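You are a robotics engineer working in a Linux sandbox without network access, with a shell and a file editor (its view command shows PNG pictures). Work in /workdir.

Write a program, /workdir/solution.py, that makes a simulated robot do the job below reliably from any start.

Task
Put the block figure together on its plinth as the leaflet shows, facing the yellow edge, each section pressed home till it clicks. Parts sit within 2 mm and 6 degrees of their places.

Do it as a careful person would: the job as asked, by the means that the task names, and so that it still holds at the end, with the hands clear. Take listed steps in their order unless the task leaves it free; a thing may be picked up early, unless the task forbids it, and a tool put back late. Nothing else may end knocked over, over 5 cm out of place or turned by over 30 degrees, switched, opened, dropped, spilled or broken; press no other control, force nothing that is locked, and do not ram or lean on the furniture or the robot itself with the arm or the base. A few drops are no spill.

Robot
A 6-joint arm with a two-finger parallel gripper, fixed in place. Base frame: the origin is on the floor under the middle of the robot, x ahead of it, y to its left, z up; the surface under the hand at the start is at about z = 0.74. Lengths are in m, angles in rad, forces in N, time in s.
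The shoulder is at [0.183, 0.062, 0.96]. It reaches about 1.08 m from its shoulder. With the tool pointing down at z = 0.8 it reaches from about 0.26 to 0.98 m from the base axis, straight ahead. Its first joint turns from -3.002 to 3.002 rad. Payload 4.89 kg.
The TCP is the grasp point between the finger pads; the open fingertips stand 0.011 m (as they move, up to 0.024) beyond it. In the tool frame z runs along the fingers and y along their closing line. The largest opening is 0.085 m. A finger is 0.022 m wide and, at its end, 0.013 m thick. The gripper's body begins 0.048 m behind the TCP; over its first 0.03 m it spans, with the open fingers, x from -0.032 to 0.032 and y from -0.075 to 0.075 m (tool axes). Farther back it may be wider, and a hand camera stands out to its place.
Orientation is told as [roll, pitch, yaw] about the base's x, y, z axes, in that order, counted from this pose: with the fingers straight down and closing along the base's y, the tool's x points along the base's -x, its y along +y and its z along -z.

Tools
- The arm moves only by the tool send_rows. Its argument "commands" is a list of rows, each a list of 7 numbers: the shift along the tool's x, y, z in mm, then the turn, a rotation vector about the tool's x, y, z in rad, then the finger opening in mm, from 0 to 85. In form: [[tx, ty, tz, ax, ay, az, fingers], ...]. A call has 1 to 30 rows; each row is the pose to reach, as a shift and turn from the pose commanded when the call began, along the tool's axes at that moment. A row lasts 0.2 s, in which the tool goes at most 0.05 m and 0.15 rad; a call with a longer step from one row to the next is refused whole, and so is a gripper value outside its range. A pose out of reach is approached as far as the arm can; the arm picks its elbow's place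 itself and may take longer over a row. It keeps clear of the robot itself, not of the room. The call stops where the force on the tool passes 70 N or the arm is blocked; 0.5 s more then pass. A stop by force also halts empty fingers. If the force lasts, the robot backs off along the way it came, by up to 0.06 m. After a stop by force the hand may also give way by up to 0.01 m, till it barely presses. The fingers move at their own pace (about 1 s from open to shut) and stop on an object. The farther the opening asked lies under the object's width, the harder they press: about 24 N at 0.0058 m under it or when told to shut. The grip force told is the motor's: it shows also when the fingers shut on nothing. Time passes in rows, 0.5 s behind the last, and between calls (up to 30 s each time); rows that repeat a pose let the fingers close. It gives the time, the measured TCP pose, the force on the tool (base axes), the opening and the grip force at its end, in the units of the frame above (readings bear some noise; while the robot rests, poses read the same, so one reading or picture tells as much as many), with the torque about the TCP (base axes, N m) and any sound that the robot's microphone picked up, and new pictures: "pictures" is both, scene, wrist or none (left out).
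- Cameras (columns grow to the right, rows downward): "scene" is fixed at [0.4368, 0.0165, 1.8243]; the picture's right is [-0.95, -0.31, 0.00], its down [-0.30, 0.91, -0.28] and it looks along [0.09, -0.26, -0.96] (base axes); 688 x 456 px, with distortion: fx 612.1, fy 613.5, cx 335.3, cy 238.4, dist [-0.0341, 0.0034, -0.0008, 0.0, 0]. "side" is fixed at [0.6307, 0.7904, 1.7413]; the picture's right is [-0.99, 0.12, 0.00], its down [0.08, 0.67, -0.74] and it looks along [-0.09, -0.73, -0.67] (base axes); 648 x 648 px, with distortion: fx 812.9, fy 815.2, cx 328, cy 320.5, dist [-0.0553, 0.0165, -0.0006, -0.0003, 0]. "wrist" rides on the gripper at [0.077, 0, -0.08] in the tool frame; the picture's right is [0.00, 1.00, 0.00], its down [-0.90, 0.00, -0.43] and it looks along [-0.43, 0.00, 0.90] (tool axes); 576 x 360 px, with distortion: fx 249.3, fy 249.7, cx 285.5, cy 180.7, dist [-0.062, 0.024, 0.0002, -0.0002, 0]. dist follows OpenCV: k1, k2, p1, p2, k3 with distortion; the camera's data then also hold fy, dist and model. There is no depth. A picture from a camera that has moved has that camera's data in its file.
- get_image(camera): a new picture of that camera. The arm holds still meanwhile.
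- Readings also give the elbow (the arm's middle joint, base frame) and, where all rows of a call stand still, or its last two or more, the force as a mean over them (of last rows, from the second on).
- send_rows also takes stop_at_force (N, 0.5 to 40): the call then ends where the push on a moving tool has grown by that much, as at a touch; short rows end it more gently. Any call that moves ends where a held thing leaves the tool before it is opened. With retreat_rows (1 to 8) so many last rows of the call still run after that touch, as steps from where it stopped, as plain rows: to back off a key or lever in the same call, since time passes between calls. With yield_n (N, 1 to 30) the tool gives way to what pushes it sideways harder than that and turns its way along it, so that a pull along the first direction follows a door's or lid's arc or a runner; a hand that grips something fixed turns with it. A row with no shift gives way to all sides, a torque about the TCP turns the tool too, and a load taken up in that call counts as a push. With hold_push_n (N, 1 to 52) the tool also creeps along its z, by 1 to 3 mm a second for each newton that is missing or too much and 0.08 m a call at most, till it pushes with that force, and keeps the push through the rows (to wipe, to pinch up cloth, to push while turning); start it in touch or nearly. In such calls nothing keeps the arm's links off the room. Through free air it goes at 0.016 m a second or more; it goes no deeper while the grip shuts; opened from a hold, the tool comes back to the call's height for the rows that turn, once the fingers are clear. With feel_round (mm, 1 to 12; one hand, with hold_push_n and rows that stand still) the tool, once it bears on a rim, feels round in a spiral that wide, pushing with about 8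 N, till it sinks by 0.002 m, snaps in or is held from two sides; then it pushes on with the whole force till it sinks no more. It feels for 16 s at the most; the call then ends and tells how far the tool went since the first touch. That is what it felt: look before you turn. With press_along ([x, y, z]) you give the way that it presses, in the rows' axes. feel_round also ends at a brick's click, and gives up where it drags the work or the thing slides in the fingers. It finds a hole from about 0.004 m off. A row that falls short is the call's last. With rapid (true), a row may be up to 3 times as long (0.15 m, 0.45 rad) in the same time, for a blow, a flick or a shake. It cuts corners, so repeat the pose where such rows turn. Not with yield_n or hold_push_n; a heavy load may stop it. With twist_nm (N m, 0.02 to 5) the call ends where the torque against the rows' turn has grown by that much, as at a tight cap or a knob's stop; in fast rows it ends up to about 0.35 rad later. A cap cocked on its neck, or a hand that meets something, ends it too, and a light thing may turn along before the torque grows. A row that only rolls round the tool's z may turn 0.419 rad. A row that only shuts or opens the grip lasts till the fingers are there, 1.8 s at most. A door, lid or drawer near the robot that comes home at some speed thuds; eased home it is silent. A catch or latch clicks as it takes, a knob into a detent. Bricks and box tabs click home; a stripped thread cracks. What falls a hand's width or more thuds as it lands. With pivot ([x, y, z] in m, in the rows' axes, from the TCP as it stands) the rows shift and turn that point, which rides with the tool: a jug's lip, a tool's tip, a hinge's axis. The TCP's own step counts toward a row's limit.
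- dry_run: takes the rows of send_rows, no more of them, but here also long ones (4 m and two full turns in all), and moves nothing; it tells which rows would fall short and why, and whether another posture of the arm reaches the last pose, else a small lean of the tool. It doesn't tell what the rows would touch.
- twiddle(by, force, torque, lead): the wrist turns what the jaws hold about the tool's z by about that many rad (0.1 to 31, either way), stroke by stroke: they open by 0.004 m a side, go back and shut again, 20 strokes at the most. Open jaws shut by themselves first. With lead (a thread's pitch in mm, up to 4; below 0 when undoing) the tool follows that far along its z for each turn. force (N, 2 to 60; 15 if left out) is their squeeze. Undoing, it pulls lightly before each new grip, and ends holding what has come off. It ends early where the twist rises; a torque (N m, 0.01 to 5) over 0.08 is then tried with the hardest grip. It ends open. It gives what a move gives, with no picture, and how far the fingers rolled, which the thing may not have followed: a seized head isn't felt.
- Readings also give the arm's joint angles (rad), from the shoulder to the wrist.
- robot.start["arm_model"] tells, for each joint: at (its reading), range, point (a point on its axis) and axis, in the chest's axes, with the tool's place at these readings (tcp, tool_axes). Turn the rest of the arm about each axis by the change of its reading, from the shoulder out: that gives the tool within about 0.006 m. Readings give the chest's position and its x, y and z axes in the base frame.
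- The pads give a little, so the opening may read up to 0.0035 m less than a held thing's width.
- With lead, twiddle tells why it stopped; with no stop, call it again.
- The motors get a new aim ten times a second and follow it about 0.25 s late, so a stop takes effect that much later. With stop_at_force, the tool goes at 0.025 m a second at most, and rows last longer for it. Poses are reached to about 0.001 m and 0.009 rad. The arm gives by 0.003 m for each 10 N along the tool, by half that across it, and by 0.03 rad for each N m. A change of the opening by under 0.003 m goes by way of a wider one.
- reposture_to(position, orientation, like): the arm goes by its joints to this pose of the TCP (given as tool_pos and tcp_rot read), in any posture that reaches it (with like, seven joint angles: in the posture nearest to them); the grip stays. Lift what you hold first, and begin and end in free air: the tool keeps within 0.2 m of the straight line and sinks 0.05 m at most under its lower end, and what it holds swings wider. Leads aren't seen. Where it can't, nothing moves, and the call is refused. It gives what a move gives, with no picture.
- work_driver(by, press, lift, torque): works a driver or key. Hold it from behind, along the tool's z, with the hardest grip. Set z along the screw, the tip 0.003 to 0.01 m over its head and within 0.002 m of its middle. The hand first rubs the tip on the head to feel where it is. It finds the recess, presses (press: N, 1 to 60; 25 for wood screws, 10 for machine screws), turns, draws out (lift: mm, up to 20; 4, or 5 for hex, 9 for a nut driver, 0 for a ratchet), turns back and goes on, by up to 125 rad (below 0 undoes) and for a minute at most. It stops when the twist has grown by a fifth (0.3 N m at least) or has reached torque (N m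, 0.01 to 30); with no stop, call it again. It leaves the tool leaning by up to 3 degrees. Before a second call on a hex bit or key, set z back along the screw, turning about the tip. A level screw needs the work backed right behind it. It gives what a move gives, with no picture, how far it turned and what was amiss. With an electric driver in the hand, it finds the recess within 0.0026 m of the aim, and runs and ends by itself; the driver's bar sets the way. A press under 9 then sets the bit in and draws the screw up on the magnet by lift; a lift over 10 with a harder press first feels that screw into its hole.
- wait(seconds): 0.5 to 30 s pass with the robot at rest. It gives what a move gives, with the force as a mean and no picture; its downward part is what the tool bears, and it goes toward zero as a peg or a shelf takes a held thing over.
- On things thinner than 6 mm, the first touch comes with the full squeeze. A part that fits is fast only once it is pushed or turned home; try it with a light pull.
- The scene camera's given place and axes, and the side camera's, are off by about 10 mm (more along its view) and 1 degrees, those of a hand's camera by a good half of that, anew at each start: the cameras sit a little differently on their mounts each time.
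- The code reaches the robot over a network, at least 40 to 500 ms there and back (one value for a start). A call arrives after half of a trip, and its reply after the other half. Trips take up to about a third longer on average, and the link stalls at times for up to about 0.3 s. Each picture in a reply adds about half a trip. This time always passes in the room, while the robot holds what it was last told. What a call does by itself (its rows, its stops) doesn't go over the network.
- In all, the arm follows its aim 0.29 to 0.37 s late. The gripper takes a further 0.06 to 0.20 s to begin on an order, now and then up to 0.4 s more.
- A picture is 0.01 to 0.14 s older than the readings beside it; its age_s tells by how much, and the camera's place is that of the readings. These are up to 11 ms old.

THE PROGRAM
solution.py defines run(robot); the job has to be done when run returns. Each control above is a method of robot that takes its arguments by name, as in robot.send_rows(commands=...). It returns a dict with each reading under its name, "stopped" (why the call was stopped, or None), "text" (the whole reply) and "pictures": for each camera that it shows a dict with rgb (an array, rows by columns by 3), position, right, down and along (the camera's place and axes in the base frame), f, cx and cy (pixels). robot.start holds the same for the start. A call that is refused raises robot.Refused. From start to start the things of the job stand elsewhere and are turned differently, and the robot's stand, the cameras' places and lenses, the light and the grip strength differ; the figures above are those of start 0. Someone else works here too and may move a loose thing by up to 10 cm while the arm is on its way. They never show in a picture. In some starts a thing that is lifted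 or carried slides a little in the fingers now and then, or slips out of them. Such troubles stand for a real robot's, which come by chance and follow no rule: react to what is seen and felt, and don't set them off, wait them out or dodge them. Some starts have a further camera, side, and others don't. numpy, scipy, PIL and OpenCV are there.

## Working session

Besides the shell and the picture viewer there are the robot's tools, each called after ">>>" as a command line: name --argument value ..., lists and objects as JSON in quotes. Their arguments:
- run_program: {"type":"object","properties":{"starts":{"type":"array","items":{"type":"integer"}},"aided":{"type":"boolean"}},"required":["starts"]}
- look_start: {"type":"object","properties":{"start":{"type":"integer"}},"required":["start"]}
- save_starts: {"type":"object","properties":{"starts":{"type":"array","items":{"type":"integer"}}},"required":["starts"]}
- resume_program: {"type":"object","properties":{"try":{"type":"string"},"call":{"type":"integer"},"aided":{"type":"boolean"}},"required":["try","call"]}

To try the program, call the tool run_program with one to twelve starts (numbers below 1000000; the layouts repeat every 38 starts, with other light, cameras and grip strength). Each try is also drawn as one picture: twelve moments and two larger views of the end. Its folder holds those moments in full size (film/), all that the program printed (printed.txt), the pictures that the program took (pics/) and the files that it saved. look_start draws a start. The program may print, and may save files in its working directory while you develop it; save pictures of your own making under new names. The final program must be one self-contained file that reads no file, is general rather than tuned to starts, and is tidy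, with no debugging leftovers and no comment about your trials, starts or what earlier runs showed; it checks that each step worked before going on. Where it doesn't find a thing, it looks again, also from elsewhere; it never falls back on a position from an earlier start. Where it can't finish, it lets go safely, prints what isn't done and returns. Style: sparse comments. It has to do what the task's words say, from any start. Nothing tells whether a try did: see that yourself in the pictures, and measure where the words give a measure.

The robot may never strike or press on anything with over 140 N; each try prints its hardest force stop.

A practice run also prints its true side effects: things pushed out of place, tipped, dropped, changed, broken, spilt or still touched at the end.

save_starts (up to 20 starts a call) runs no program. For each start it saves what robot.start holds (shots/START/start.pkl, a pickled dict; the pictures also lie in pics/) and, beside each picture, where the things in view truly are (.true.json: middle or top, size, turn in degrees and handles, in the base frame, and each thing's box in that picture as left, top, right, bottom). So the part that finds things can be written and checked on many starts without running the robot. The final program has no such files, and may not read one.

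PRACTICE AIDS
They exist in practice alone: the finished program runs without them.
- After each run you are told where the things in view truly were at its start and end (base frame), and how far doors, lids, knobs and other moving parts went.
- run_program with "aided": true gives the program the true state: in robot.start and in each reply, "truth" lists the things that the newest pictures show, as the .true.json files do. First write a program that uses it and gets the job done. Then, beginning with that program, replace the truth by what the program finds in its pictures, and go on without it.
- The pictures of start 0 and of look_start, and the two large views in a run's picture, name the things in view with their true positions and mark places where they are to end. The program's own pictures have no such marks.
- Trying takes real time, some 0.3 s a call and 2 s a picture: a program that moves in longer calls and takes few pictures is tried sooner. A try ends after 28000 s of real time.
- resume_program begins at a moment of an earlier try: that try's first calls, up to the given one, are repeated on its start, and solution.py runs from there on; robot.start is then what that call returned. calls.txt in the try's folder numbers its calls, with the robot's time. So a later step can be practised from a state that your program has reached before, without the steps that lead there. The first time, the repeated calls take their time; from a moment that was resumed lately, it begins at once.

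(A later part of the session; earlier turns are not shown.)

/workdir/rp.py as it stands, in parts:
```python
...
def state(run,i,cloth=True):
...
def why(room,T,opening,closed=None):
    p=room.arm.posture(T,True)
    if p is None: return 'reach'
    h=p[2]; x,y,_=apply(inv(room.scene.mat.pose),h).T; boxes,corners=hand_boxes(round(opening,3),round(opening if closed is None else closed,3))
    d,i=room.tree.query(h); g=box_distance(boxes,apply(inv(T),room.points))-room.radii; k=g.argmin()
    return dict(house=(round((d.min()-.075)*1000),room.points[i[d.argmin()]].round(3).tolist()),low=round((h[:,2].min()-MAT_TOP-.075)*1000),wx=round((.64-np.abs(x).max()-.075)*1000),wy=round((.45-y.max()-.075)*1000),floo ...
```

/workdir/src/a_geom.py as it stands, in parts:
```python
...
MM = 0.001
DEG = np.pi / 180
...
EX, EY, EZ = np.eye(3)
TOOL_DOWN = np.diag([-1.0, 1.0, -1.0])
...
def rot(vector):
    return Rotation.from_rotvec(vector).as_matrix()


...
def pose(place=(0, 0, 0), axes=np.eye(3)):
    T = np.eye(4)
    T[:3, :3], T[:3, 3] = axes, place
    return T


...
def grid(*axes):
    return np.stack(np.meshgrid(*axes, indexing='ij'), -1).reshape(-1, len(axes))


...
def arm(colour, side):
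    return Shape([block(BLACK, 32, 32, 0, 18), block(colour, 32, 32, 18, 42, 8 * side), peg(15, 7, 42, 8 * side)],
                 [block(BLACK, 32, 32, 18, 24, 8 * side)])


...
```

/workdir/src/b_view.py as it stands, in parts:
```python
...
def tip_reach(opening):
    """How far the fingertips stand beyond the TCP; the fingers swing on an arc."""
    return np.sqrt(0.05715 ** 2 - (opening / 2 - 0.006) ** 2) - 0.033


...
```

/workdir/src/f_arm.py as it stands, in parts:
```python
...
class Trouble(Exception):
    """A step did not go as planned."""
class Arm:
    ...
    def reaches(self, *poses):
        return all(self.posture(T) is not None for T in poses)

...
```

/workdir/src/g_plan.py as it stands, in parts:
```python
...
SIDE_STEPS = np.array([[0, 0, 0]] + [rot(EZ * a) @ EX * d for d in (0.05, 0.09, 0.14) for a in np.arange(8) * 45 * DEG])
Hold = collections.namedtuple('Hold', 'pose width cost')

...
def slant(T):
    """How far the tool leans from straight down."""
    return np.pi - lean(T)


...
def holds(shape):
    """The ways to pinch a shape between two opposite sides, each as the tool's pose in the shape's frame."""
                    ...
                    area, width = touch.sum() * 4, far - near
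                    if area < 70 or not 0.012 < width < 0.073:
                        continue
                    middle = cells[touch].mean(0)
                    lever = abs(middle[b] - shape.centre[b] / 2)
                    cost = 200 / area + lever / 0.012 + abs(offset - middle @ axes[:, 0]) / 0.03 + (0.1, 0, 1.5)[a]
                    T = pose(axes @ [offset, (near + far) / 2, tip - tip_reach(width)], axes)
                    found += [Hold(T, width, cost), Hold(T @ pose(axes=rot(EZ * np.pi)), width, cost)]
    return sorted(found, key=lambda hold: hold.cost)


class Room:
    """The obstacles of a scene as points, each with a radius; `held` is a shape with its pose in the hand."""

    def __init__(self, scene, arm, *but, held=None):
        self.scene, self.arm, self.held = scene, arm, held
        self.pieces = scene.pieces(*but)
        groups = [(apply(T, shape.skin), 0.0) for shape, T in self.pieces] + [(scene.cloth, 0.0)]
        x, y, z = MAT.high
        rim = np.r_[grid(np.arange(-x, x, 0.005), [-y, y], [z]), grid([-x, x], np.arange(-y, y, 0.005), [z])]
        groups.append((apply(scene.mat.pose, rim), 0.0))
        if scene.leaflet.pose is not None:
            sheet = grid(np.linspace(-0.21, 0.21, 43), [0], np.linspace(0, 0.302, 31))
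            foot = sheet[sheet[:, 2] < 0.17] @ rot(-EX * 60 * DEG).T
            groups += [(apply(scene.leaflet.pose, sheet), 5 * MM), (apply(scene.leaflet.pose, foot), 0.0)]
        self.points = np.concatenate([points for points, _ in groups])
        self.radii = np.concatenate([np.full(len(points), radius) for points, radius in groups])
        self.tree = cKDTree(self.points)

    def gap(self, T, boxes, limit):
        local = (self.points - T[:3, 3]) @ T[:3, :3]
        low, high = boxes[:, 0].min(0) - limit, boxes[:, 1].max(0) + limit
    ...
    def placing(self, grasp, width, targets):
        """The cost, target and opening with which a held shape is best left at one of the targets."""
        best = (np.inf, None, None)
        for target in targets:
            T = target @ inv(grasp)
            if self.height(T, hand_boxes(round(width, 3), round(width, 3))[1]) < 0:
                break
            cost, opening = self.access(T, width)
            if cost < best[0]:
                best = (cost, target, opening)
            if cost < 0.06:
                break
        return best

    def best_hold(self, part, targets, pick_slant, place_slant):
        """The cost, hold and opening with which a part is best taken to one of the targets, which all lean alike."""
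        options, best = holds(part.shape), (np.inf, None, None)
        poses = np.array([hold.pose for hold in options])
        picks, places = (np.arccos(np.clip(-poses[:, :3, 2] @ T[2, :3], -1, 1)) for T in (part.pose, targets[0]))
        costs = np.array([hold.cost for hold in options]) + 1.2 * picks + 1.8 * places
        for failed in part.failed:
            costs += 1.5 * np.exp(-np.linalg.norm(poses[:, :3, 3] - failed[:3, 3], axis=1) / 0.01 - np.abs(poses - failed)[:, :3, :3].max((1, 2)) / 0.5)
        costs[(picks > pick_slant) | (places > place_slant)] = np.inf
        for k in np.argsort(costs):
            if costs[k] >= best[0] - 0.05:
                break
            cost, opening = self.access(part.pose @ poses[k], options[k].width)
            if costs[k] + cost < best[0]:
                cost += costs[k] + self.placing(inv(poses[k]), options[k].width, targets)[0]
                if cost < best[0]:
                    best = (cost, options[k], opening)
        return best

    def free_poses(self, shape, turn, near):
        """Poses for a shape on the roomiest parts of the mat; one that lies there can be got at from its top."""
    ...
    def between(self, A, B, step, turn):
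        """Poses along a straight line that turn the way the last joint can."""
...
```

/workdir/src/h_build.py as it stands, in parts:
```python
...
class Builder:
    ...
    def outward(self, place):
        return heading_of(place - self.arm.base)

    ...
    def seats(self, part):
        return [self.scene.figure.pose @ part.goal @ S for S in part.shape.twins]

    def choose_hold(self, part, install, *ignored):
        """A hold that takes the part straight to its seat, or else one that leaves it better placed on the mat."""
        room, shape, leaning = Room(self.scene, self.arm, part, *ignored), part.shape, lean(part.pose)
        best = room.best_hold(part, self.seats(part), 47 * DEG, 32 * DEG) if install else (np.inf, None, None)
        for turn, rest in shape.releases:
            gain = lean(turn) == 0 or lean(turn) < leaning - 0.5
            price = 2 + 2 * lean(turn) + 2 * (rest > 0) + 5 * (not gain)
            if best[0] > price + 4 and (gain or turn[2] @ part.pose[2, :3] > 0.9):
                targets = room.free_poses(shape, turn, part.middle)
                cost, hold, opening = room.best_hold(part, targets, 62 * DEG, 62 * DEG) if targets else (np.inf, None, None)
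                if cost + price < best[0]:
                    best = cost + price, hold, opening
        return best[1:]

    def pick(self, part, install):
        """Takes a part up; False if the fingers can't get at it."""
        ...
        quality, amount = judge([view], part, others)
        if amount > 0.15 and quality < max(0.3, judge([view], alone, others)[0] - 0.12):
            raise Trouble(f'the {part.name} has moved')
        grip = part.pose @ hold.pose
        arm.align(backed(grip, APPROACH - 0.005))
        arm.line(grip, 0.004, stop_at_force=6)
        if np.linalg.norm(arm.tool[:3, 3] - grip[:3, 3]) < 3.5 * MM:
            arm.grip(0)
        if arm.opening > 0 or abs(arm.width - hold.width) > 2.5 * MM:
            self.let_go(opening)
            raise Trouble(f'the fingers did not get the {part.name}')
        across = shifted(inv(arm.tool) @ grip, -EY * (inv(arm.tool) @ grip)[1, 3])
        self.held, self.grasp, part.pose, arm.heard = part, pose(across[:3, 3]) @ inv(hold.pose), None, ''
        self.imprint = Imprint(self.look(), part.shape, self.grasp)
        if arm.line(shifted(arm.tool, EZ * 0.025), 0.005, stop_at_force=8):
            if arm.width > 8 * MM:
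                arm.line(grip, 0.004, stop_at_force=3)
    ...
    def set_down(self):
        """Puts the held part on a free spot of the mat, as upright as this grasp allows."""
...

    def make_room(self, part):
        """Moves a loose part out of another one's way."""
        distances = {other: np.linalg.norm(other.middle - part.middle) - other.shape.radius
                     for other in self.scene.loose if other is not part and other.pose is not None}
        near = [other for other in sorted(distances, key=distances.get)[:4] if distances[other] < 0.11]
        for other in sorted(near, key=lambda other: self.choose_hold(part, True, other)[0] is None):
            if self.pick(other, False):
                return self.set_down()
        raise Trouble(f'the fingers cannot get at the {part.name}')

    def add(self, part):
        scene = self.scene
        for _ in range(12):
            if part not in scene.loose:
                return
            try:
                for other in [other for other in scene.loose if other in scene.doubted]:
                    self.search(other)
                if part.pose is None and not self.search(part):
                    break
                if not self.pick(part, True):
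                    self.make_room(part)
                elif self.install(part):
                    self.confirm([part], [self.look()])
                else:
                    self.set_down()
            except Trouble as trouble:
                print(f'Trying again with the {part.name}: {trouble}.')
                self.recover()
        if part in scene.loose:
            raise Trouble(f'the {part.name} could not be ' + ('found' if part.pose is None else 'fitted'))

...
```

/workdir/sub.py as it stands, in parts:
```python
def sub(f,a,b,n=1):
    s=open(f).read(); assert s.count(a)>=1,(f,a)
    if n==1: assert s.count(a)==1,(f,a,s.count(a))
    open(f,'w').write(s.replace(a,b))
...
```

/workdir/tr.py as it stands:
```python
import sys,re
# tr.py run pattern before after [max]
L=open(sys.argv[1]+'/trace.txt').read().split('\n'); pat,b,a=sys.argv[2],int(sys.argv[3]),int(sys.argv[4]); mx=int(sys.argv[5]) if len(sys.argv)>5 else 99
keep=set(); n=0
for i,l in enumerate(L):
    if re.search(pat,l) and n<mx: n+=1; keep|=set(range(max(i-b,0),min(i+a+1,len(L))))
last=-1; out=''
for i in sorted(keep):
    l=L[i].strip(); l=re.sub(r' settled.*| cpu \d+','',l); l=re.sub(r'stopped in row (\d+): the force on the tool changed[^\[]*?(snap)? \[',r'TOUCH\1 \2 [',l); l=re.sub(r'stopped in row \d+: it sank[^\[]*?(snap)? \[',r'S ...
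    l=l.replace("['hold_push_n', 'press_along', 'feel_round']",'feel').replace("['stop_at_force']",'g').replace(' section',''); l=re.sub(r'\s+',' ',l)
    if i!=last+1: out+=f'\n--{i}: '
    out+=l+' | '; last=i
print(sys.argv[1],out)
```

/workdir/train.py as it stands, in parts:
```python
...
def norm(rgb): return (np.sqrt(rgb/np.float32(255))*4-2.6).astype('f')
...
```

```bash
cd /workdir; export OPENBLAS_NUM_THREADS=1; cp -r src src_v3; grep -n "def tip_reach" -A22 src/b_view.py; python3 - <<'E'
from sub import *
g='src/g_plan.py'; h='src/h_build.py'
sub(g,"Hold = collections.namedtuple('Hold', 'pose width cost')","Hold = collections.namedtuple('Hold', 'pose width cost give', defaults=[2.5 * MM])")
sub(g,'''    return sorted(found, key=lambda hold: hold.cost)


class Room:''','''    return sorted(found, key=lambda hold: hold.cost)


def rough_holds(part, outward):
    """Pinches that need not be square to the part, for one that stands too far off or too hemmed in for a proper hold."""
    found = []
    for turn, tilt in grid(np.arange(24) * 15 * DEG, np.array([0, 25, 45, 53, 60]) * DEG):
        axes = part.pose[:3, :3].T @ rot(EZ * (outward + turn)) @ rot(-EY * tilt) @ TOOL_DOWN
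        points, mass = part.shape.skin @ axes, part.shape.mass @ axes
        for offset, depth in grid(mass[0] + np.array([0, -8, 8, -16, 16]) * MM, np.array([18, 26, 34, 42]) * MM):
            tip = points[np.abs(points[:, 0] - offset) < 0.034, 2].min() + depth
            swept = points[(np.abs(points[:, 0] - offset) < 0.0125) & (points[:, 2] < tip)]
            if len(swept) > 20:
                near, far = swept[swept[:, 1].argmin()], swept[swept[:, 1].argmax()]
                width = far[1] - near[1]
                if 0.016 < width < 0.07 and min(near[2], far[2]) < tip - 6 * MM:
                    T = pose(axes @ [offset, (near[1] + far[1]) / 2, tip - tip_reach(width)], axes)
                    cost = (np.linalg.norm(T[:3, 3] - part.shape.mass) + abs(near[2] - far[2])) / 0.012 + 0.03 / depth
                    found += [Hold(T @ pose(axes=rot(EZ * a)), width, cost, width - 0.012) for a in (0, np.pi)]
    return found


class Room:''')
sub(g,'''    def best_hold(self, part, targets, pick_slant, place_slant):''','''    def best_hold(self, part, options, targets, pick_slant=62 * DEG, place_slant=62 * DEG):''')
sub(g,'''        options, best = holds(part.shape), (np.inf, None, None)
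''','''        best = (np.inf, None, None)
        if not options or not targets:
            return best
''')
sub(h,"room.best_hold(part, self.seats(part), 47 * DEG, 32 * DEG) if install else (np.inf, None, None)","room.best_hold(part, holds(shape), self.seats(part) if install else [], 47 * DEG, 32 * DEG)")
sub(h,'''                targets = room.free_poses(shape, turn, part.middle)
                cost, hold, opening = room.best_hold(part, targets, 62 * DEG, 62 * DEG) if targets else (np.inf, None, None)
                if cost + price < best[0]:
                    best = cost + price, hold, opening
''','''                cost, hold, opening = room.best_hold(part, holds(shape), room.free_poses(shape, turn, part.middle))
                if cost + price < best[0]:
                    best = cost + price, hold, opening
        if best[1] is None and not install:
            best = room.best_hold(part, rough_holds(part, self.outward(part.middle)), room.free_poses(shape, part.pose[:3, :3], part.middle))
''')
sub(h,"abs(arm.width - hold.width) > 2.5 * MM:","not -hold.give < arm.width - hold.width < 2.5 * MM:")
between(h,"    def make_room(self, part):","    def add(self, part):",'''    def make_room(self, part):
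        """Moves a part that the fingers can't get at, or what is in its way, to a free spot."""
        distances = {other: np.linalg.norm(other.middle - part.middle) - other.shape.radius
                     for other in self.scene.loose if other is not part and other.pose is not None}
        near = [other for other in sorted(distances, key=distances.get)[:4] if distances[other] < 0.11]
        blocking = [other for other in near if self.choose_hold(part, True, other)[0] is not None]
        for other in dict.fromkeys([*blocking, part, *near]):
            if self.pick(other, False):
                return self.set_down()
        raise Trouble(f'the fingers cannot get at the {part.name}')

''')
E
python3 build.py dev; cat dev.py | head -30; cat > t1.py <<'E'
from rp import *
import time
b,V,P=state('runs/015_start86',19)
p=P['white-booted leg']; sc=b.scene
t=time.time(); H=rough_holds(p,b.outward(p.middle)); print(len(H),time.time()-t)
h,o=b.choose_hold(p,False); print(h,o,time.time()-t)
room=Room(sc,b.arm,p)
for h in H:
    T=p.pose@h.pose
    if b.arm.reaches(T): print(round(slant(T)/DEG),T[:3,3].round(3),round(h.width*1000),round(h.cost,1),why(room,T,h.width+.014,h.width))
E
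python3 t1.py | head -50
```

```text
5:def tip_reach(opening):
6-    """How far the fingertips stand beyond the TCP; the fingers swing on an arc."""
7-    return np.sqrt(0.05715 ** 2 - (opening / 2 - 0.006) ** 2) - 0.033
8-
9-
10-def finger_boxes(opening):
11-    half, tip = opening / 2, tip_reach(opening)
12-    right = np.array([[[-0.011, half, tip - 0.040], [0.011, half + 0.0135, tip]],
13-                      [[-0.014, half + 0.001, tip - 0.052], [0.014, half + 0.019, tip - 0.039]],
14-                      [[-0.014, half + 0.010, tip - 0.064], [0.014, half + 0.035, tip - 0.046]],
15-                      [[-0.020, half / 2, -0.075], [0.020, half + 0.018, tip - 0.056]],
16-                      [[-0.014, 0.052, -0.075], [0.014, 0.075, -0.048]]])
17-    return np.concatenate([right, np.sort(right * [1, -1, 1], axis=1)])
18-
19-
20-# ---------------------------------------------------------------- pictures
21-
22-def camera_pose(picture):
23-    u, _, vt = np.linalg.svd(np.array([picture['right'], picture['down'], picture['along']], float).T)
24-    return pose(picture['position'], u @ vt)
25-
26-
27-class View:
148414
import pickle,glob,json,sys,time,os
for f in sorted(glob.glob('/workdir/src/[a-x]_*.py')): exec(compile(open(f).read(),f,'exec'))
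from mont import mont
SH={'figure plinth':PLINTH,'white-booted leg':leg(WHITE),'red-booted leg':leg(RED),'hip section':HIP,'belly section':BELLY,'chest section':CHEST,'neck section':NECK,'snout section':SNOUT,'brow section':BROW,'little crown':CROWN,'figure ear':EAR,'white-sleeved arm':arm(WHITE,-1),'red-sleeved arm':arm(RED,1),'white figure hand':hand(WHITE),'red figure hand':hand(RED)}
def toolpose(c): return pose(c['tool_pos'],Rotation.from_euler('xyz',c['tcp_rot']).as_matrix()@TOOL_DOWN)
def truepose(x):
    s=SH[x['name']]; R=rot(EZ*x['yaw']*DEG); c=s.centre.copy()
    if s is PLINTH: c[1]-=0.0005
    T=pose(np.array(x['centre'])-R@c,R)
    for z in (0.74,0.748):
        if abs(T[2,3]-z)<0.0012: T[2,3]=z-0.0001
    return T
def load(run):
    L=pickle.load(open(run+'/log.pkl','rb')); M=np.eye(4); V=[]
    for c in L:
        if c['rgb'].ndim<3: c['rgb']=cv2.imdecode(c['rgb'],1)
        v=View(c,M,toolpose(c)@c['lens'] if 'lens' in c else None,toolpose(c),c['gw']); v.truth=c['truth']; v.tag=c['tag']; v.c=c; v.belief=c.get('belief',[]); V.append(v)
    return V,M
def draw(v,things,f=4,box=None,gamma=0.7):
    im=((v.rgb[...,::-1]/255.)**gamma*255).astype(np.uint8)
    x0,y0,x1,y1=box if box is not None else (0,0,*v.size)
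    im=cv2.copyMakeBorder(im,300,300,300,300,0)[y0+300:y1+300,x0+300:x1+300]
    im=cv2.resize(im,None,fx=f,fy=f,interpolation=cv2.INTER_CUBIC)
    for i,(s,T) in enumerate(things):
        _,p,w,k,o=v.outline(s,T,things[:i]+things[i+1:])
        for q in p: cv2.circle(im,tuple(np.round((q-[x0,y0]+.5)*f-.5).astype(int)),1,(255,0,255),-1)
    return im
def crop(v,s,T,things=None,size=(400,300),k=1.15):
    c=v.project(s.middle(T)); r=s.radius/np.linalg.norm(s.middle(T)-v.eye)*v.focal[0]*k
    w=int(r)+1; h=int(w*size[1]/size[0]); c=np.clip(c,-50,v.size+50).astype(int); w=min(w,240);h=min(h,180)
3418 0.612945556640625
Hold(pose=array([[-4.29716916e-01,  7.94149873e-01,  4.29731721e-01,
         3.97941889e-03],
       [ 5.61533941e-01,  6.07721959e-01, -5.61563579e-01,
        -5.20014390e-03],
       [-7.07123048e-01, -4.42194073e-06, -7.07090514e-01,
         3.63229875e-02],
       [ 0.00000000e+00,  0.00000000e+00,  0.00000000e+00,
         1.00000000e+00]]), width=np.float64(0.04485992249904397), cost=np.float64(2.3451113527271445), give=np.float64(0.03285992249904397)) 0.05885992249904397 5.107733964920044
45 [ 1.035 -0.336  0.776] 45 3.9 {'house': (29, [0.791, -0.254, 0.776]), 'low': 54, 'wx': 325, 'wy': 314, 'floor': 9, 'hand': (5, [0.899, -0.312, 0.772], [0.099, -0.022, -0.093])}
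45 [ 1.041 -0.338  0.771] 45 3.5 {'house': (24, [0.791, -0.254, 0.776]), 'low': 49, 'wx': 323, 'wy': 309, 'floor': 3, 'hand': (5, [0.899, -0.312, 0.772], [0.099, -0.022, -0.101])}
45 [ 1.046 -0.343  0.764] 51 2.0 {'house': (17, [0.827, -0.327, 0.782]), 'low': 42, 'wx': 323, 'wy': 302, 'floor': -3, 'hand': (2, [0.899, -0.312, 0.772], [0.099, -0.019, -0.11])}
45 [ 1.041 -0.338  0.782] 45 4.1 {'house': (35, [0.791, -0.254, 0.776]), 'low': 60, 'wx': 323, 'wy': 309, 'floor': 14, 'hand': (8, [0.899, -0.312, 0.772], [0.107, -0.022, -0.093])}
45 [ 1.046 -0.34   0.776] 45 3.2 {'house': (29, [0.827, -0.327, 0.782]), 'low': 54, 'wx': 320, 'wy': 304, 'floor': 9, 'hand': (8, [0.899, -0.312, 0.772], [0.107, -0.022, -0.101])}
45 [ 1.051 -0.345  0.77 ] 51 3.0 {'house': (20, [0.827, -0.327, 0.782]), 'low': 48, 'wx': 320, 'wy': 297, 'floor': 2, 'hand': (6, [0.915, -0.322, 0.772], [0.095, -0.023, -0.098])}
45 [ 1.035 -0.336  0.765] 45 3.0 {'house': (18, [0.791, -0.254, 0.776]), 'low': 43, 'wx': 325, 'wy': 314, 'floor': -3, 'hand': (5, [0.899, -0.312, 0.772], [0.091, -0.022, -0.101])}
45 [ 1.046 -0.34   0.788] 45 3.8 {'house': (39, [0.827, -0.327, 0.782]), 'low': 65, 'wx': 320, 'wy': 304, 'floor': 20, 'hand': (9, [0.915, -0.322, 0.772], [0.103, -0.026, -0.081])}
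45 [ 1.051 -0.342  0.782] 45 3.0 {'house': (32, [0.827, -0.327, 0.782]), 'low': 60, 'wx': 318, 'wy': 299, 'floor': 14, 'hand': (9, [0.915, -0.322, 0.772], [0.103, -0.026, -0.089])}
45 [ 1.057 -0.344  0.776] 45 2.3 {'house': (25, [0.827, -0.327, 0.782]), 'low': 54, 'wx': 315, 'wy': 294, 'floor': 9, 'hand': (9, [0.915, -0.322, 0.772], [0.103, -0.026, -0.097])}
53 [ 1.039 -0.338  0.769] 45 3.1 {'house': (-14, [0.79, -0.249, 0.776]), 'low': 12, 'wx': 333, 'wy': 331, 'floor': -16, 'hand': (5, [0.899, -0.312, 0.763], [0.089, -0.022, -0.108])}
53 [ 1.045 -0.343  0.764] 51 2.4 {'house': (-18, [0.791, -0.254, 0.776]), 'low': 7, 'wx': 333, 'wy': 323, 'floor': -21, 'hand': (2, [0.899, -0.312, 0.751], [0.099, -0.019, -0.11])}
53 [ 1.043 -0.339  0.775] 45 3.2 {'house': (-7, [0.791, -0.254, 0.776]), 'low': 18, 'wx': 331, 'wy': 327, 'floor': -10, 'hand': (5, [0.899, -0.312, 0.763], [0.097, -0.022, -0.108])}
53 [ 1.049 -0.344  0.77 ] 51 2.9 {'house': (-11, [0.793, -0.259, 0.776]), 'low': 13, 'wx': 331, 'wy': 319, 'floor': -15, 'hand': (3, [0.899, -0.312, 0.757], [0.102, -0.019, -0.114])}
53 [ 1.048 -0.341  0.782] 45 3.0 {'house': (0, [0.791, -0.254, 0.776]), 'low': 25, 'wx': 329, 'wy': 322, 'floor': -3, 'hand': (5, [0.899, -0.312, 0.769], [0.1, -0.022, -0.112])}
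53 [ 1.054 -0.343  0.777] 45 2.4 {'house': (-3, [0.793, -0.259, 0.776]), 'low': 20, 'wx': 326, 'wy': 316, 'floor': -8, 'hand': (8, [0.899, -0.312, 0.763], [0.105, -0.022, -0.116])}
60 [ 1.038 -0.337  0.767] 45 2.9 {'house': (-48, [0.788, -0.244, 0.776]), 'low': -21, 'wx': 341, 'wy': 347, 'floor': -32, 'hand': (5, [0.899, -0.312, 0.748], [0.086, -0.022, -0.111])}
60 [ 1.044 -0.343  0.762] 51 2.4 {'house': (-51, [0.791, -0.254, 0.776]), 'low': -26, 'wx': 340, 'wy': 338, 'floor': -37, 'hand': (6, [0.915, -0.322, 0.76], [0.067, -0.023, -0.111])}
60 [ 1.042 -0.339  0.774] 45 3.0 {'house': (-41, [0.79, -0.249, 0.776]), 'low': -14, 'wx': 339, 'wy': 343, 'floor': -25, 'hand': (5, [0.899, -0.312, 0.748], [0.094, -0.022, -0.111])}
60 [ 1.048 -0.344  0.769] 51 2.9 {'house': (-43, [0.791, -0.254, 0.776]), 'low': -19, 'wx': 338, 'wy': 335, 'floor': -30, 'hand': (6, [0.955, -0.332, 0.748], [0.065, -0.019, -0.069])}
60 [ 1.04  -0.341  0.756] 51 2.3 {'house': (-58, [0.79, -0.249, 0.776]), 'low': -33, 'wx': 342, 'wy': 342, 'floor': -44, 'hand': (1, [0.905, -0.34, 0.782], [0.042, -0.044, -0.124])}
60 [ 1.045 -0.34   0.781] 45 3.0 {'house': (-33, [0.79, -0.249, 0.776]), 'low': -8, 'wx': 337, 'wy': 339, 'floor': -19, 'hand': (5, [0.899, -0.312, 0.748], [0.102, -0.022, -0.111])}
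60 [ 1.052 -0.342  0.777] 45 2.4 {'house': (-35, [0.791, -0.254, 0.776]), 'low': -12, 'wx': 334, 'wy': 333, 'floor': -23, 'hand': (8, [0.958, -0.328, 0.748], [0.072, -0.018, -0.066])}
60 [ 1.037 -0.339  0.749] 50 2.8 {'house': (-66, [0.79, -0.249, 0.776]), 'low': -40, 'wx': 343, 'wy': 346, 'floor': -51, 'hand': (-6, [0.905, -0.333, 0.782], [0.035, -0.038, -0.126])}
45 [ 1.034 -0.34   0.776] 45 4.2 {'house': (31, [0.761, -0.425, 0.782]), 'low': 58, 'wx': 366, 'wy': 288, 'floor': 8, 'hand': (-14, [0.905, -0.333, 0.782], [0.087, -0.003, -0.095])}
45 [ 1.034 -0.34   0.776] 45 4.2 {'house': (31, [0.761, -0.425, 0.782]), 'low': 58, 'wx': 366, 'wy': 288, 'floor': 13, 'hand': (14, [0.957, -0.429, 0.796], [-0.036, 0.094, -0.064])}
45 [ 1.04  -0.341  0.782] 45 4.3 {'house': (35, [0.761, -0.425, 0.782]), 'low': 63, 'wx': 363, 'wy': 283, 'floor': 14, 'hand': (-7, [0.905, -0.333, 0.782], [0.095, -0.003, -0.095])}
45 [ 1.04  -0.341  0.782] 45 4.3 {'house': (35, [0.761, -0.425, 0.782]), 'low': 63, 'wx': 363, 'wy': 283, 'floor': 19, 'hand': (17, [0.96, -0.432, 0.805], [-0.035, 0.097, -0.068])}
45 [ 1.046 -0.341  0.776] 45 4.2 {'house': (28, [0.763, -0.424, 0.782]), 'low': 57, 'wx': 359, 'wy': 279, 'floor': 8, 'hand': (-7, [0.905, -0.333, 0.782], [0.095, -0.003, -0.103])}
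45 [ 1.046 -0.341  0.776] 45 4.2 {'house': (28, [0.763, -0.424, 0.782]), 'low': 57, 'wx': 359, 'wy': 279, 'floor': 13, 'hand': (17, [0.96, -0.432, 0.805], [-0.035, 0.097, -0.076])}
45 [ 1.022 -0.338  0.777] 28 5.3 {'house': (33, [0.783, -0.27, 0.776]), 'low': 59, 'wx': 374, 'wy': 298, 'floor': 10, 'hand': (-13, [0.898, -0.333, 0.779], [0.086, -0.004, -0.089])}
45 [ 1.022 -0.338  0.777] 28 5.3 {'house': (33, [0.783, -0.27, 0.776]), 'low': 59, 'wx': 374, 'wy': 298, 'floor': 13, 'hand': (13, [0.953, -0.426, 0.787], [-0.037, 0.092, -0.051])}
45 [ 1.046 -0.341  0.787] 45 4.6 {'house': (39, [0.763, -0.424, 0.782]), 'low': 69, 'wx': 359, 'wy': 279, 'floor': 20, 'hand': (1, [0.905, -0.333, 0.782], [0.103, -0.003, -0.095])}
45 [ 1.046 -0.341  0.787] 45 4.6 {'house': (39, [0.763, -0.424, 0.782]), 'low': 69, 'wx': 359, 'wy': 279, 'floor': 24, 'hand': (19, [0.96, -0.432, 0.805], [-0.043, 0.097, -0.068])}
45 [ 1.051 -0.342  0.782] 45 4.0 {'house': (32, [0.767, -0.421, 0.782]), 'low': 63, 'wx': 355, 'wy': 275, 'floor': 14, 'hand': (1, [0.905, -0.333, 0.782], [0.103, -0.003, -0.103])}
45 [ 1.051 -0.342  0.782] 45 4.0 {'house': (32, [0.767, -0.421, 0.782]), 'low': 63, 'wx': 355, 'wy': 275, 'floor': 19, 'hand': (19, [0.96, -0.432, 0.805], [-0.043, 0.097, -0.076])}
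45 [ 1.016 -0.337  0.772] 17 5.5 {'house': (27, [0.781, -0.271, 0.776]), 'low': 54, 'wx': 377, 'wy': 303, 'floor': 4, 'hand': (-13, [0.898, -0.333, 0.779], [0.078, -0.004, -0.088])}
45 [ 1.016 -0.337  0.772] 17 5.5 {'house': (27, [0.781, -0.271, 0.776]), 'low': 54, 'wx': 377, 'wy': 303, 'floor': 7, 'hand': (11, [0.949, -0.422, 0.779], [-0.038, 0.09, -0.047])}
53 [ 1.032 -0.34   0.773] 45 4.2 {'house': (-5, [0.781, -0.271, 0.776]), 'low': 20, 'wx': 383, 'wy': 307, 'floor': -11, 'hand': (-15, [0.906, -0.331, 0.76], [0.087, -0.001, -0.092])}
53 [ 1.032 -0.34   0.773] 45 4.2 {'house': (-5, [0.781, -0.271, 0.776]), 'low': 20, 'wx': 383, 'wy': 307, 'floor': 12, 'hand': (11, [0.953, -0.426, 0.787], [-0.032, 0.091, -0.066])}
53 [ 1.036 -0.341  0.78 ] 45 4.3 {'house': (2, [0.783, -0.27, 0.776]), 'low': 26, 'wx': 379, 'wy': 303, 'floor': -5, 'hand': (-16, [0.914, -0.332, 0.769], [0.083, -0.001, -0.092])}Traceback (most recent call last):
  File "/workdir/t1.py", line 10, in <module>
    if b.arm.reaches(T): print(round(slant(T)/DEG),T[:3,3].round(3),round(h.width*1000),round(h.cost,1),why(room,T,h.width+.014,h.width))
                         ~~~~~^^^^^^^^^^^^^^^^^^^^^^^^^^^^^^^^^^^^^^^^^^^^^^^^^^^^^^^^^^^^^^^^^^^^^^^^^^^^^^^^^^^^^^^^^^^^^^^^^^^^^^^^^^^
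BrokenPipeError: [Errno 32] Broken pipe
```

```bash
cd /workdir; head -5 runs/015_start86/calls.txt | cut -c1-200; grep -n "" runs/015_start86/calls.txt | sed -n 28,48p | cut -c1-150
```

```text
1 1.1 s send_rows
2 5.3 s send_rows
3 6.3 s send_rows
4 8.6 s send_rows
5 9.5 s send_rows
28:28 84.3 s send_rows
29:29 85.3 s send_rows
30:30 86.2 s send_rows
31:31 89.7 s send_rows
32:32 91.4 s send_rows
33:33 93.3 s send_rows
34:34 94.9 s send_rows
35:35 96.7 s send_rows
36:36 97.7 s send_rows
37:37 100.2 s send_rows
38:38 101.1 s send_rows
39:39 104.0 s send_rows
40:40 105.0 s send_rows
41:41 108.8 s send_rows
42:42 109.8 s send_rows
43:43 112.3 s send_rows
44:44 113.3 s send_rows
45:45 116.8 s send_rows
46:46 117.7 s send_rows
47:47 122.5 s send_rows
48:48 123.5 s send_rows
```

>>> resume_program --try "015_start86" --call 36 --aided true

```text
start 86: the program ran to its end; ended at 1248 s after 530 calls; force stops 0; side effects: none; picture: runs/016_start86/film.png
truly, at the start (base frame, m): figure plinth middle [0.576, -0.334, 0.764], turned -50.0 degrees; white-booted leg middle [0.983, -0.352, 0.763], turned 35.0 degrees; red-booted leg middle [0.458, -0.375, 0.769], turned 19.0 degrees; hip section middle [0.433, -0.577, 0.762], turned 50.0 degrees; belly section middle [0.781, -0.246, 0.762], turned -73.0 degrees; chest section middle [0.721, -0.467, 0.765], turned -141.0 degrees; neck section middle [0.551, -0.732, 0.762], turned 158.0 degrees; snout section middle [0.627, -0.6, 0.762], turned -25.0 degrees; brow section middle [0.865, -0.334, 0.765], turned -4.0 degrees; little crown middle [0.594, -0.528, 0.76], turned -130.0 degrees; figure ear middle [0.535, -0.508, 0.76], turned 126.0 degrees; figure ear middle [0.542, -0.566, 0.76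], turned -62.0 degrees; white-sleeved arm middle [0.525, -0.652, 0.774], turned -4.0 degrees; red-sleeved arm middle [0.982, -0.199, 0.76], turned 1.0 degrees; white figure hand middle [0.747, -0.081, 0.76], turned 15.0 degrees; red figure hand middle [0.358, -0.498, 0.763], turned 45.0 degrees
truly, at the end (base frame, m): figure plinth middle [0.575, -0.334, 0.764], turned -50.0 degrees; white-booted leg middle [0.553, -0.32, 0.793], turned -50.0 degrees; red-booted leg middle [0.584, -0.357, 0.794], turned -49.0 degrees; hip section middle [0.575, -0.333, 0.821], turned -50.0 degrees; belly section middle [0.574, -0.333, 0.839], turned -50.0 degrees; chest section middle [0.574, -0.333, 0.86], turned -50.0 degrees; neck section middle [0.574, -0.332, 0.881], turned 131.0 degrees; snout section middle [0.57, -0.335, 0.899], turned -49.0 degrees; brow section middle [0.573, -0.332, 0.92], turned -49.0 degrees; little crown middle [0.573, -0.331, 0.94], turned -49.0 degrees; figure ear middle [0.549, -0.304, 0.939], turned 41.0 degrees; figure ear middle [0.596, -0.359, 0.94], turned -139.0 degrees; white-sleeved arm middle [0.529, -0.28, 0.892], turned -49.0 degrees; red-sleeved arm middle [0.617, -0.384, 0.895], turned -50.0 degrees; white figure hand middle [0.526, -0.277, 0.923], turned -51.0 degrees; red figure hand middle [0.62, -0.386, 0.926], turned 130.0 degrees
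Trying again with the little crown: the carry was cut short.
Trying again with the red-sleeved arm: the carry was cut short.
The figure is complete.
t 1248.1 cpu 233 pics 149
```

```bash
cd /workdir; export OPENBLAS_NUM_THREADS=1; python3 tr.py runs/016_start86 'NO HOLD' 4 44 1; echo;  python3 tr.py runs/016_start86 'TROUBLE the carry' 8 8 4; grep -c . runs/016_start86/trace.txt; tail -2 tr4.log
```

```text
runs/016_start86 
--62: seek white-booted leg [0.58 0.11] flat err [-0.8 0.1 -0.2] yaw -1.6 tilt 0.0/0 | pic 14 | seek white-booted leg [0.6 0.1] flat err [-0.8 0.3 -0.2] yaw -1.3 tilt 0.0/0 | > choose_hold white-booted leg t 186.3 | NO HOLD | > make_room white-booted leg t 186.3 | > pick white-booted leg t 186.3 | > inspect white-booted leg t 186.3 | pic 15 | seek white-booted leg [0.62 0.12] flat err [-0.2 -0.1 -0.2] yaw -2.7 tilt 0.0/0 | > choose_hold white-booted leg t 193.3 | hold [ 4. -5. 36.] [ 0.43 -0.56 -0.71] cam [-0.4 0.6 -0.7] w 45 open 59 slant 45 cost 2.34 | pic 16 | judge [0.62 0.85] | judge [0.65 0.84] | rows 2 g t 201.6 None [0.5, -0.4, 0.0] w 0.0593 | rows 1 g t 202.6 None [0.1, 0.5, -0.7] w 0.0593 | rows 1 g t 203.5 None [-0.2, 0.8, 0.0] w 0.0593 | align [-0.2 0.5 0.1] 0.003 t 203.5 | rows 13 g t 206.8 None [0.1, -0.1, 0.0] w 0.0593 | pic 17 | rows 6 g t 212.0 None [-0.4, 1.3, -0.3] w 0.0437 | > set_down t 212.0 | > gauge t 212.0 | pic 18 | imprint 1136 moved [ 0. -0. 0.] 0.0 like 0.95 | grasp [30.4 0. 20.3] err [-0.1 -0.5 -0.2] yaw -2.8 tilt 0.2/0 | > gauge t 220.7 | pic 19 | imprint 1136 moved [0. 0. 0.] 0.0 like 0.89 | grasp [30.4 0. 20.3] err [-0.7 -0.1 0.4] yaw -2.9 tilt 0.1/0 | rows 4 g t 224.0 None [-0.3, -0.3, -0.8] w 0.0437 | rows 9 g t 226.5 TOUCH9 [-0.9, 0.0, 0.9] w 0.0437 | > let_go t 226.5 | > pick white-booted leg t 229.6 | > inspect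 white-booted leg t 229.6 | pic 20 | seek white-booted leg [0.63 0.63] flat err [ 0.9 -0.1 -0.2] yaw 1.5 tilt 0.0/0 | > choose_hold white-booted leg t 232.6 | hold [ 0. 0. 36.] [ 0. 0. -1.] cam [-1. 0. 0.] w 32 open 46 slant 0 cost 0.45 | pic 21 | judge [0.59 0.79] | judge [0.6 0.81] | rows 2 g t 238.6 None [0.2, 0.0, -0.2] w 0.0464 | rows 1 g t 239.5 None [-0.6, -0.4, -1.0] w 0.0464 | rows 1 g t 240.5 None [0.4, -0.1, 0.1] w 0.0464 | align [-0.5 -0.5 -1.2] 0.006 t 240.5 | rows 13 g t 243.8 None [-0.3, 0.1, 0.1] w 0.0464 | pic 22 | 

runs/016_start86 
--522: rows 1 g t 697.2 None [-0.9, -0.1, -0.8] w 0.0462 | align [-0.3 -0.1 0.2] 0.005 t 697.2 | rows 13 g t 700.6 None [1.1, -0.7, 0.0] w 0.0462 | pic 81 | rows 6 g t 705.3 None [0.7, -0.1, -0.1] w 0.0318 | > install little crown t 705.3 | > sight_figure t 705.3 | rows 30 [] t 708.9 stopped in row 10: the held thing left the tool; the commanded pose is [-0.2, -0.2, 0.7] w 0.0 | TROUBLE the carry was cut short | TROUBLE the carry was cut short | > recover t 708.9 | > search little crown t 708.9 | pic 82 | pic 83 | > find_in little crown t 716.6 | seek little crown [0.68 0.68] free !!err [ 0.7 -1.3 -0.9] yaw -0.6 tilt 7.0/0 | > pick little crown t 716.6 | > inspect little crown t 716.6 | 
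--698: rows 1 g t 941.8 None [0.1, -0.2, 1.0] w 0.0463 | align [0.7 0.1 0.3] 0.006 t 941.8 | rows 13 g t 945.2 None [0.3, -0.6, 0.9] w 0.0463 | pic 112 | rows 6 g t 949.8 None [0.2, -0.7, -0.1] w 0.0291 | > install red-sleeved arm t 949.8 | > sight_figure t 949.8 | rows 24 [] t 951.7 stopped in row 1: the held thing left the tool; the commanded pose is [-0.1, 0.5, -0.6] w 0.0 | TROUBLE the carry was cut short | TROUBLE the carry was cut short | > recover t 951.7 | > search red-sleeved arm t 951.7 | pic 113 | pic 114 | > find_in red-sleeved arm t 959.2 | seek red-sleeved arm [0.68 0.09] flat err [ 0.2 -0.6 0. ] yaw -20.9 tilt 90.0/90 | > pick red-sleeved arm t 959.2 | > inspect red-sleeved arm t 959.2 | 
930
14114 2940 0.2835
15702 3300 0.2858
```

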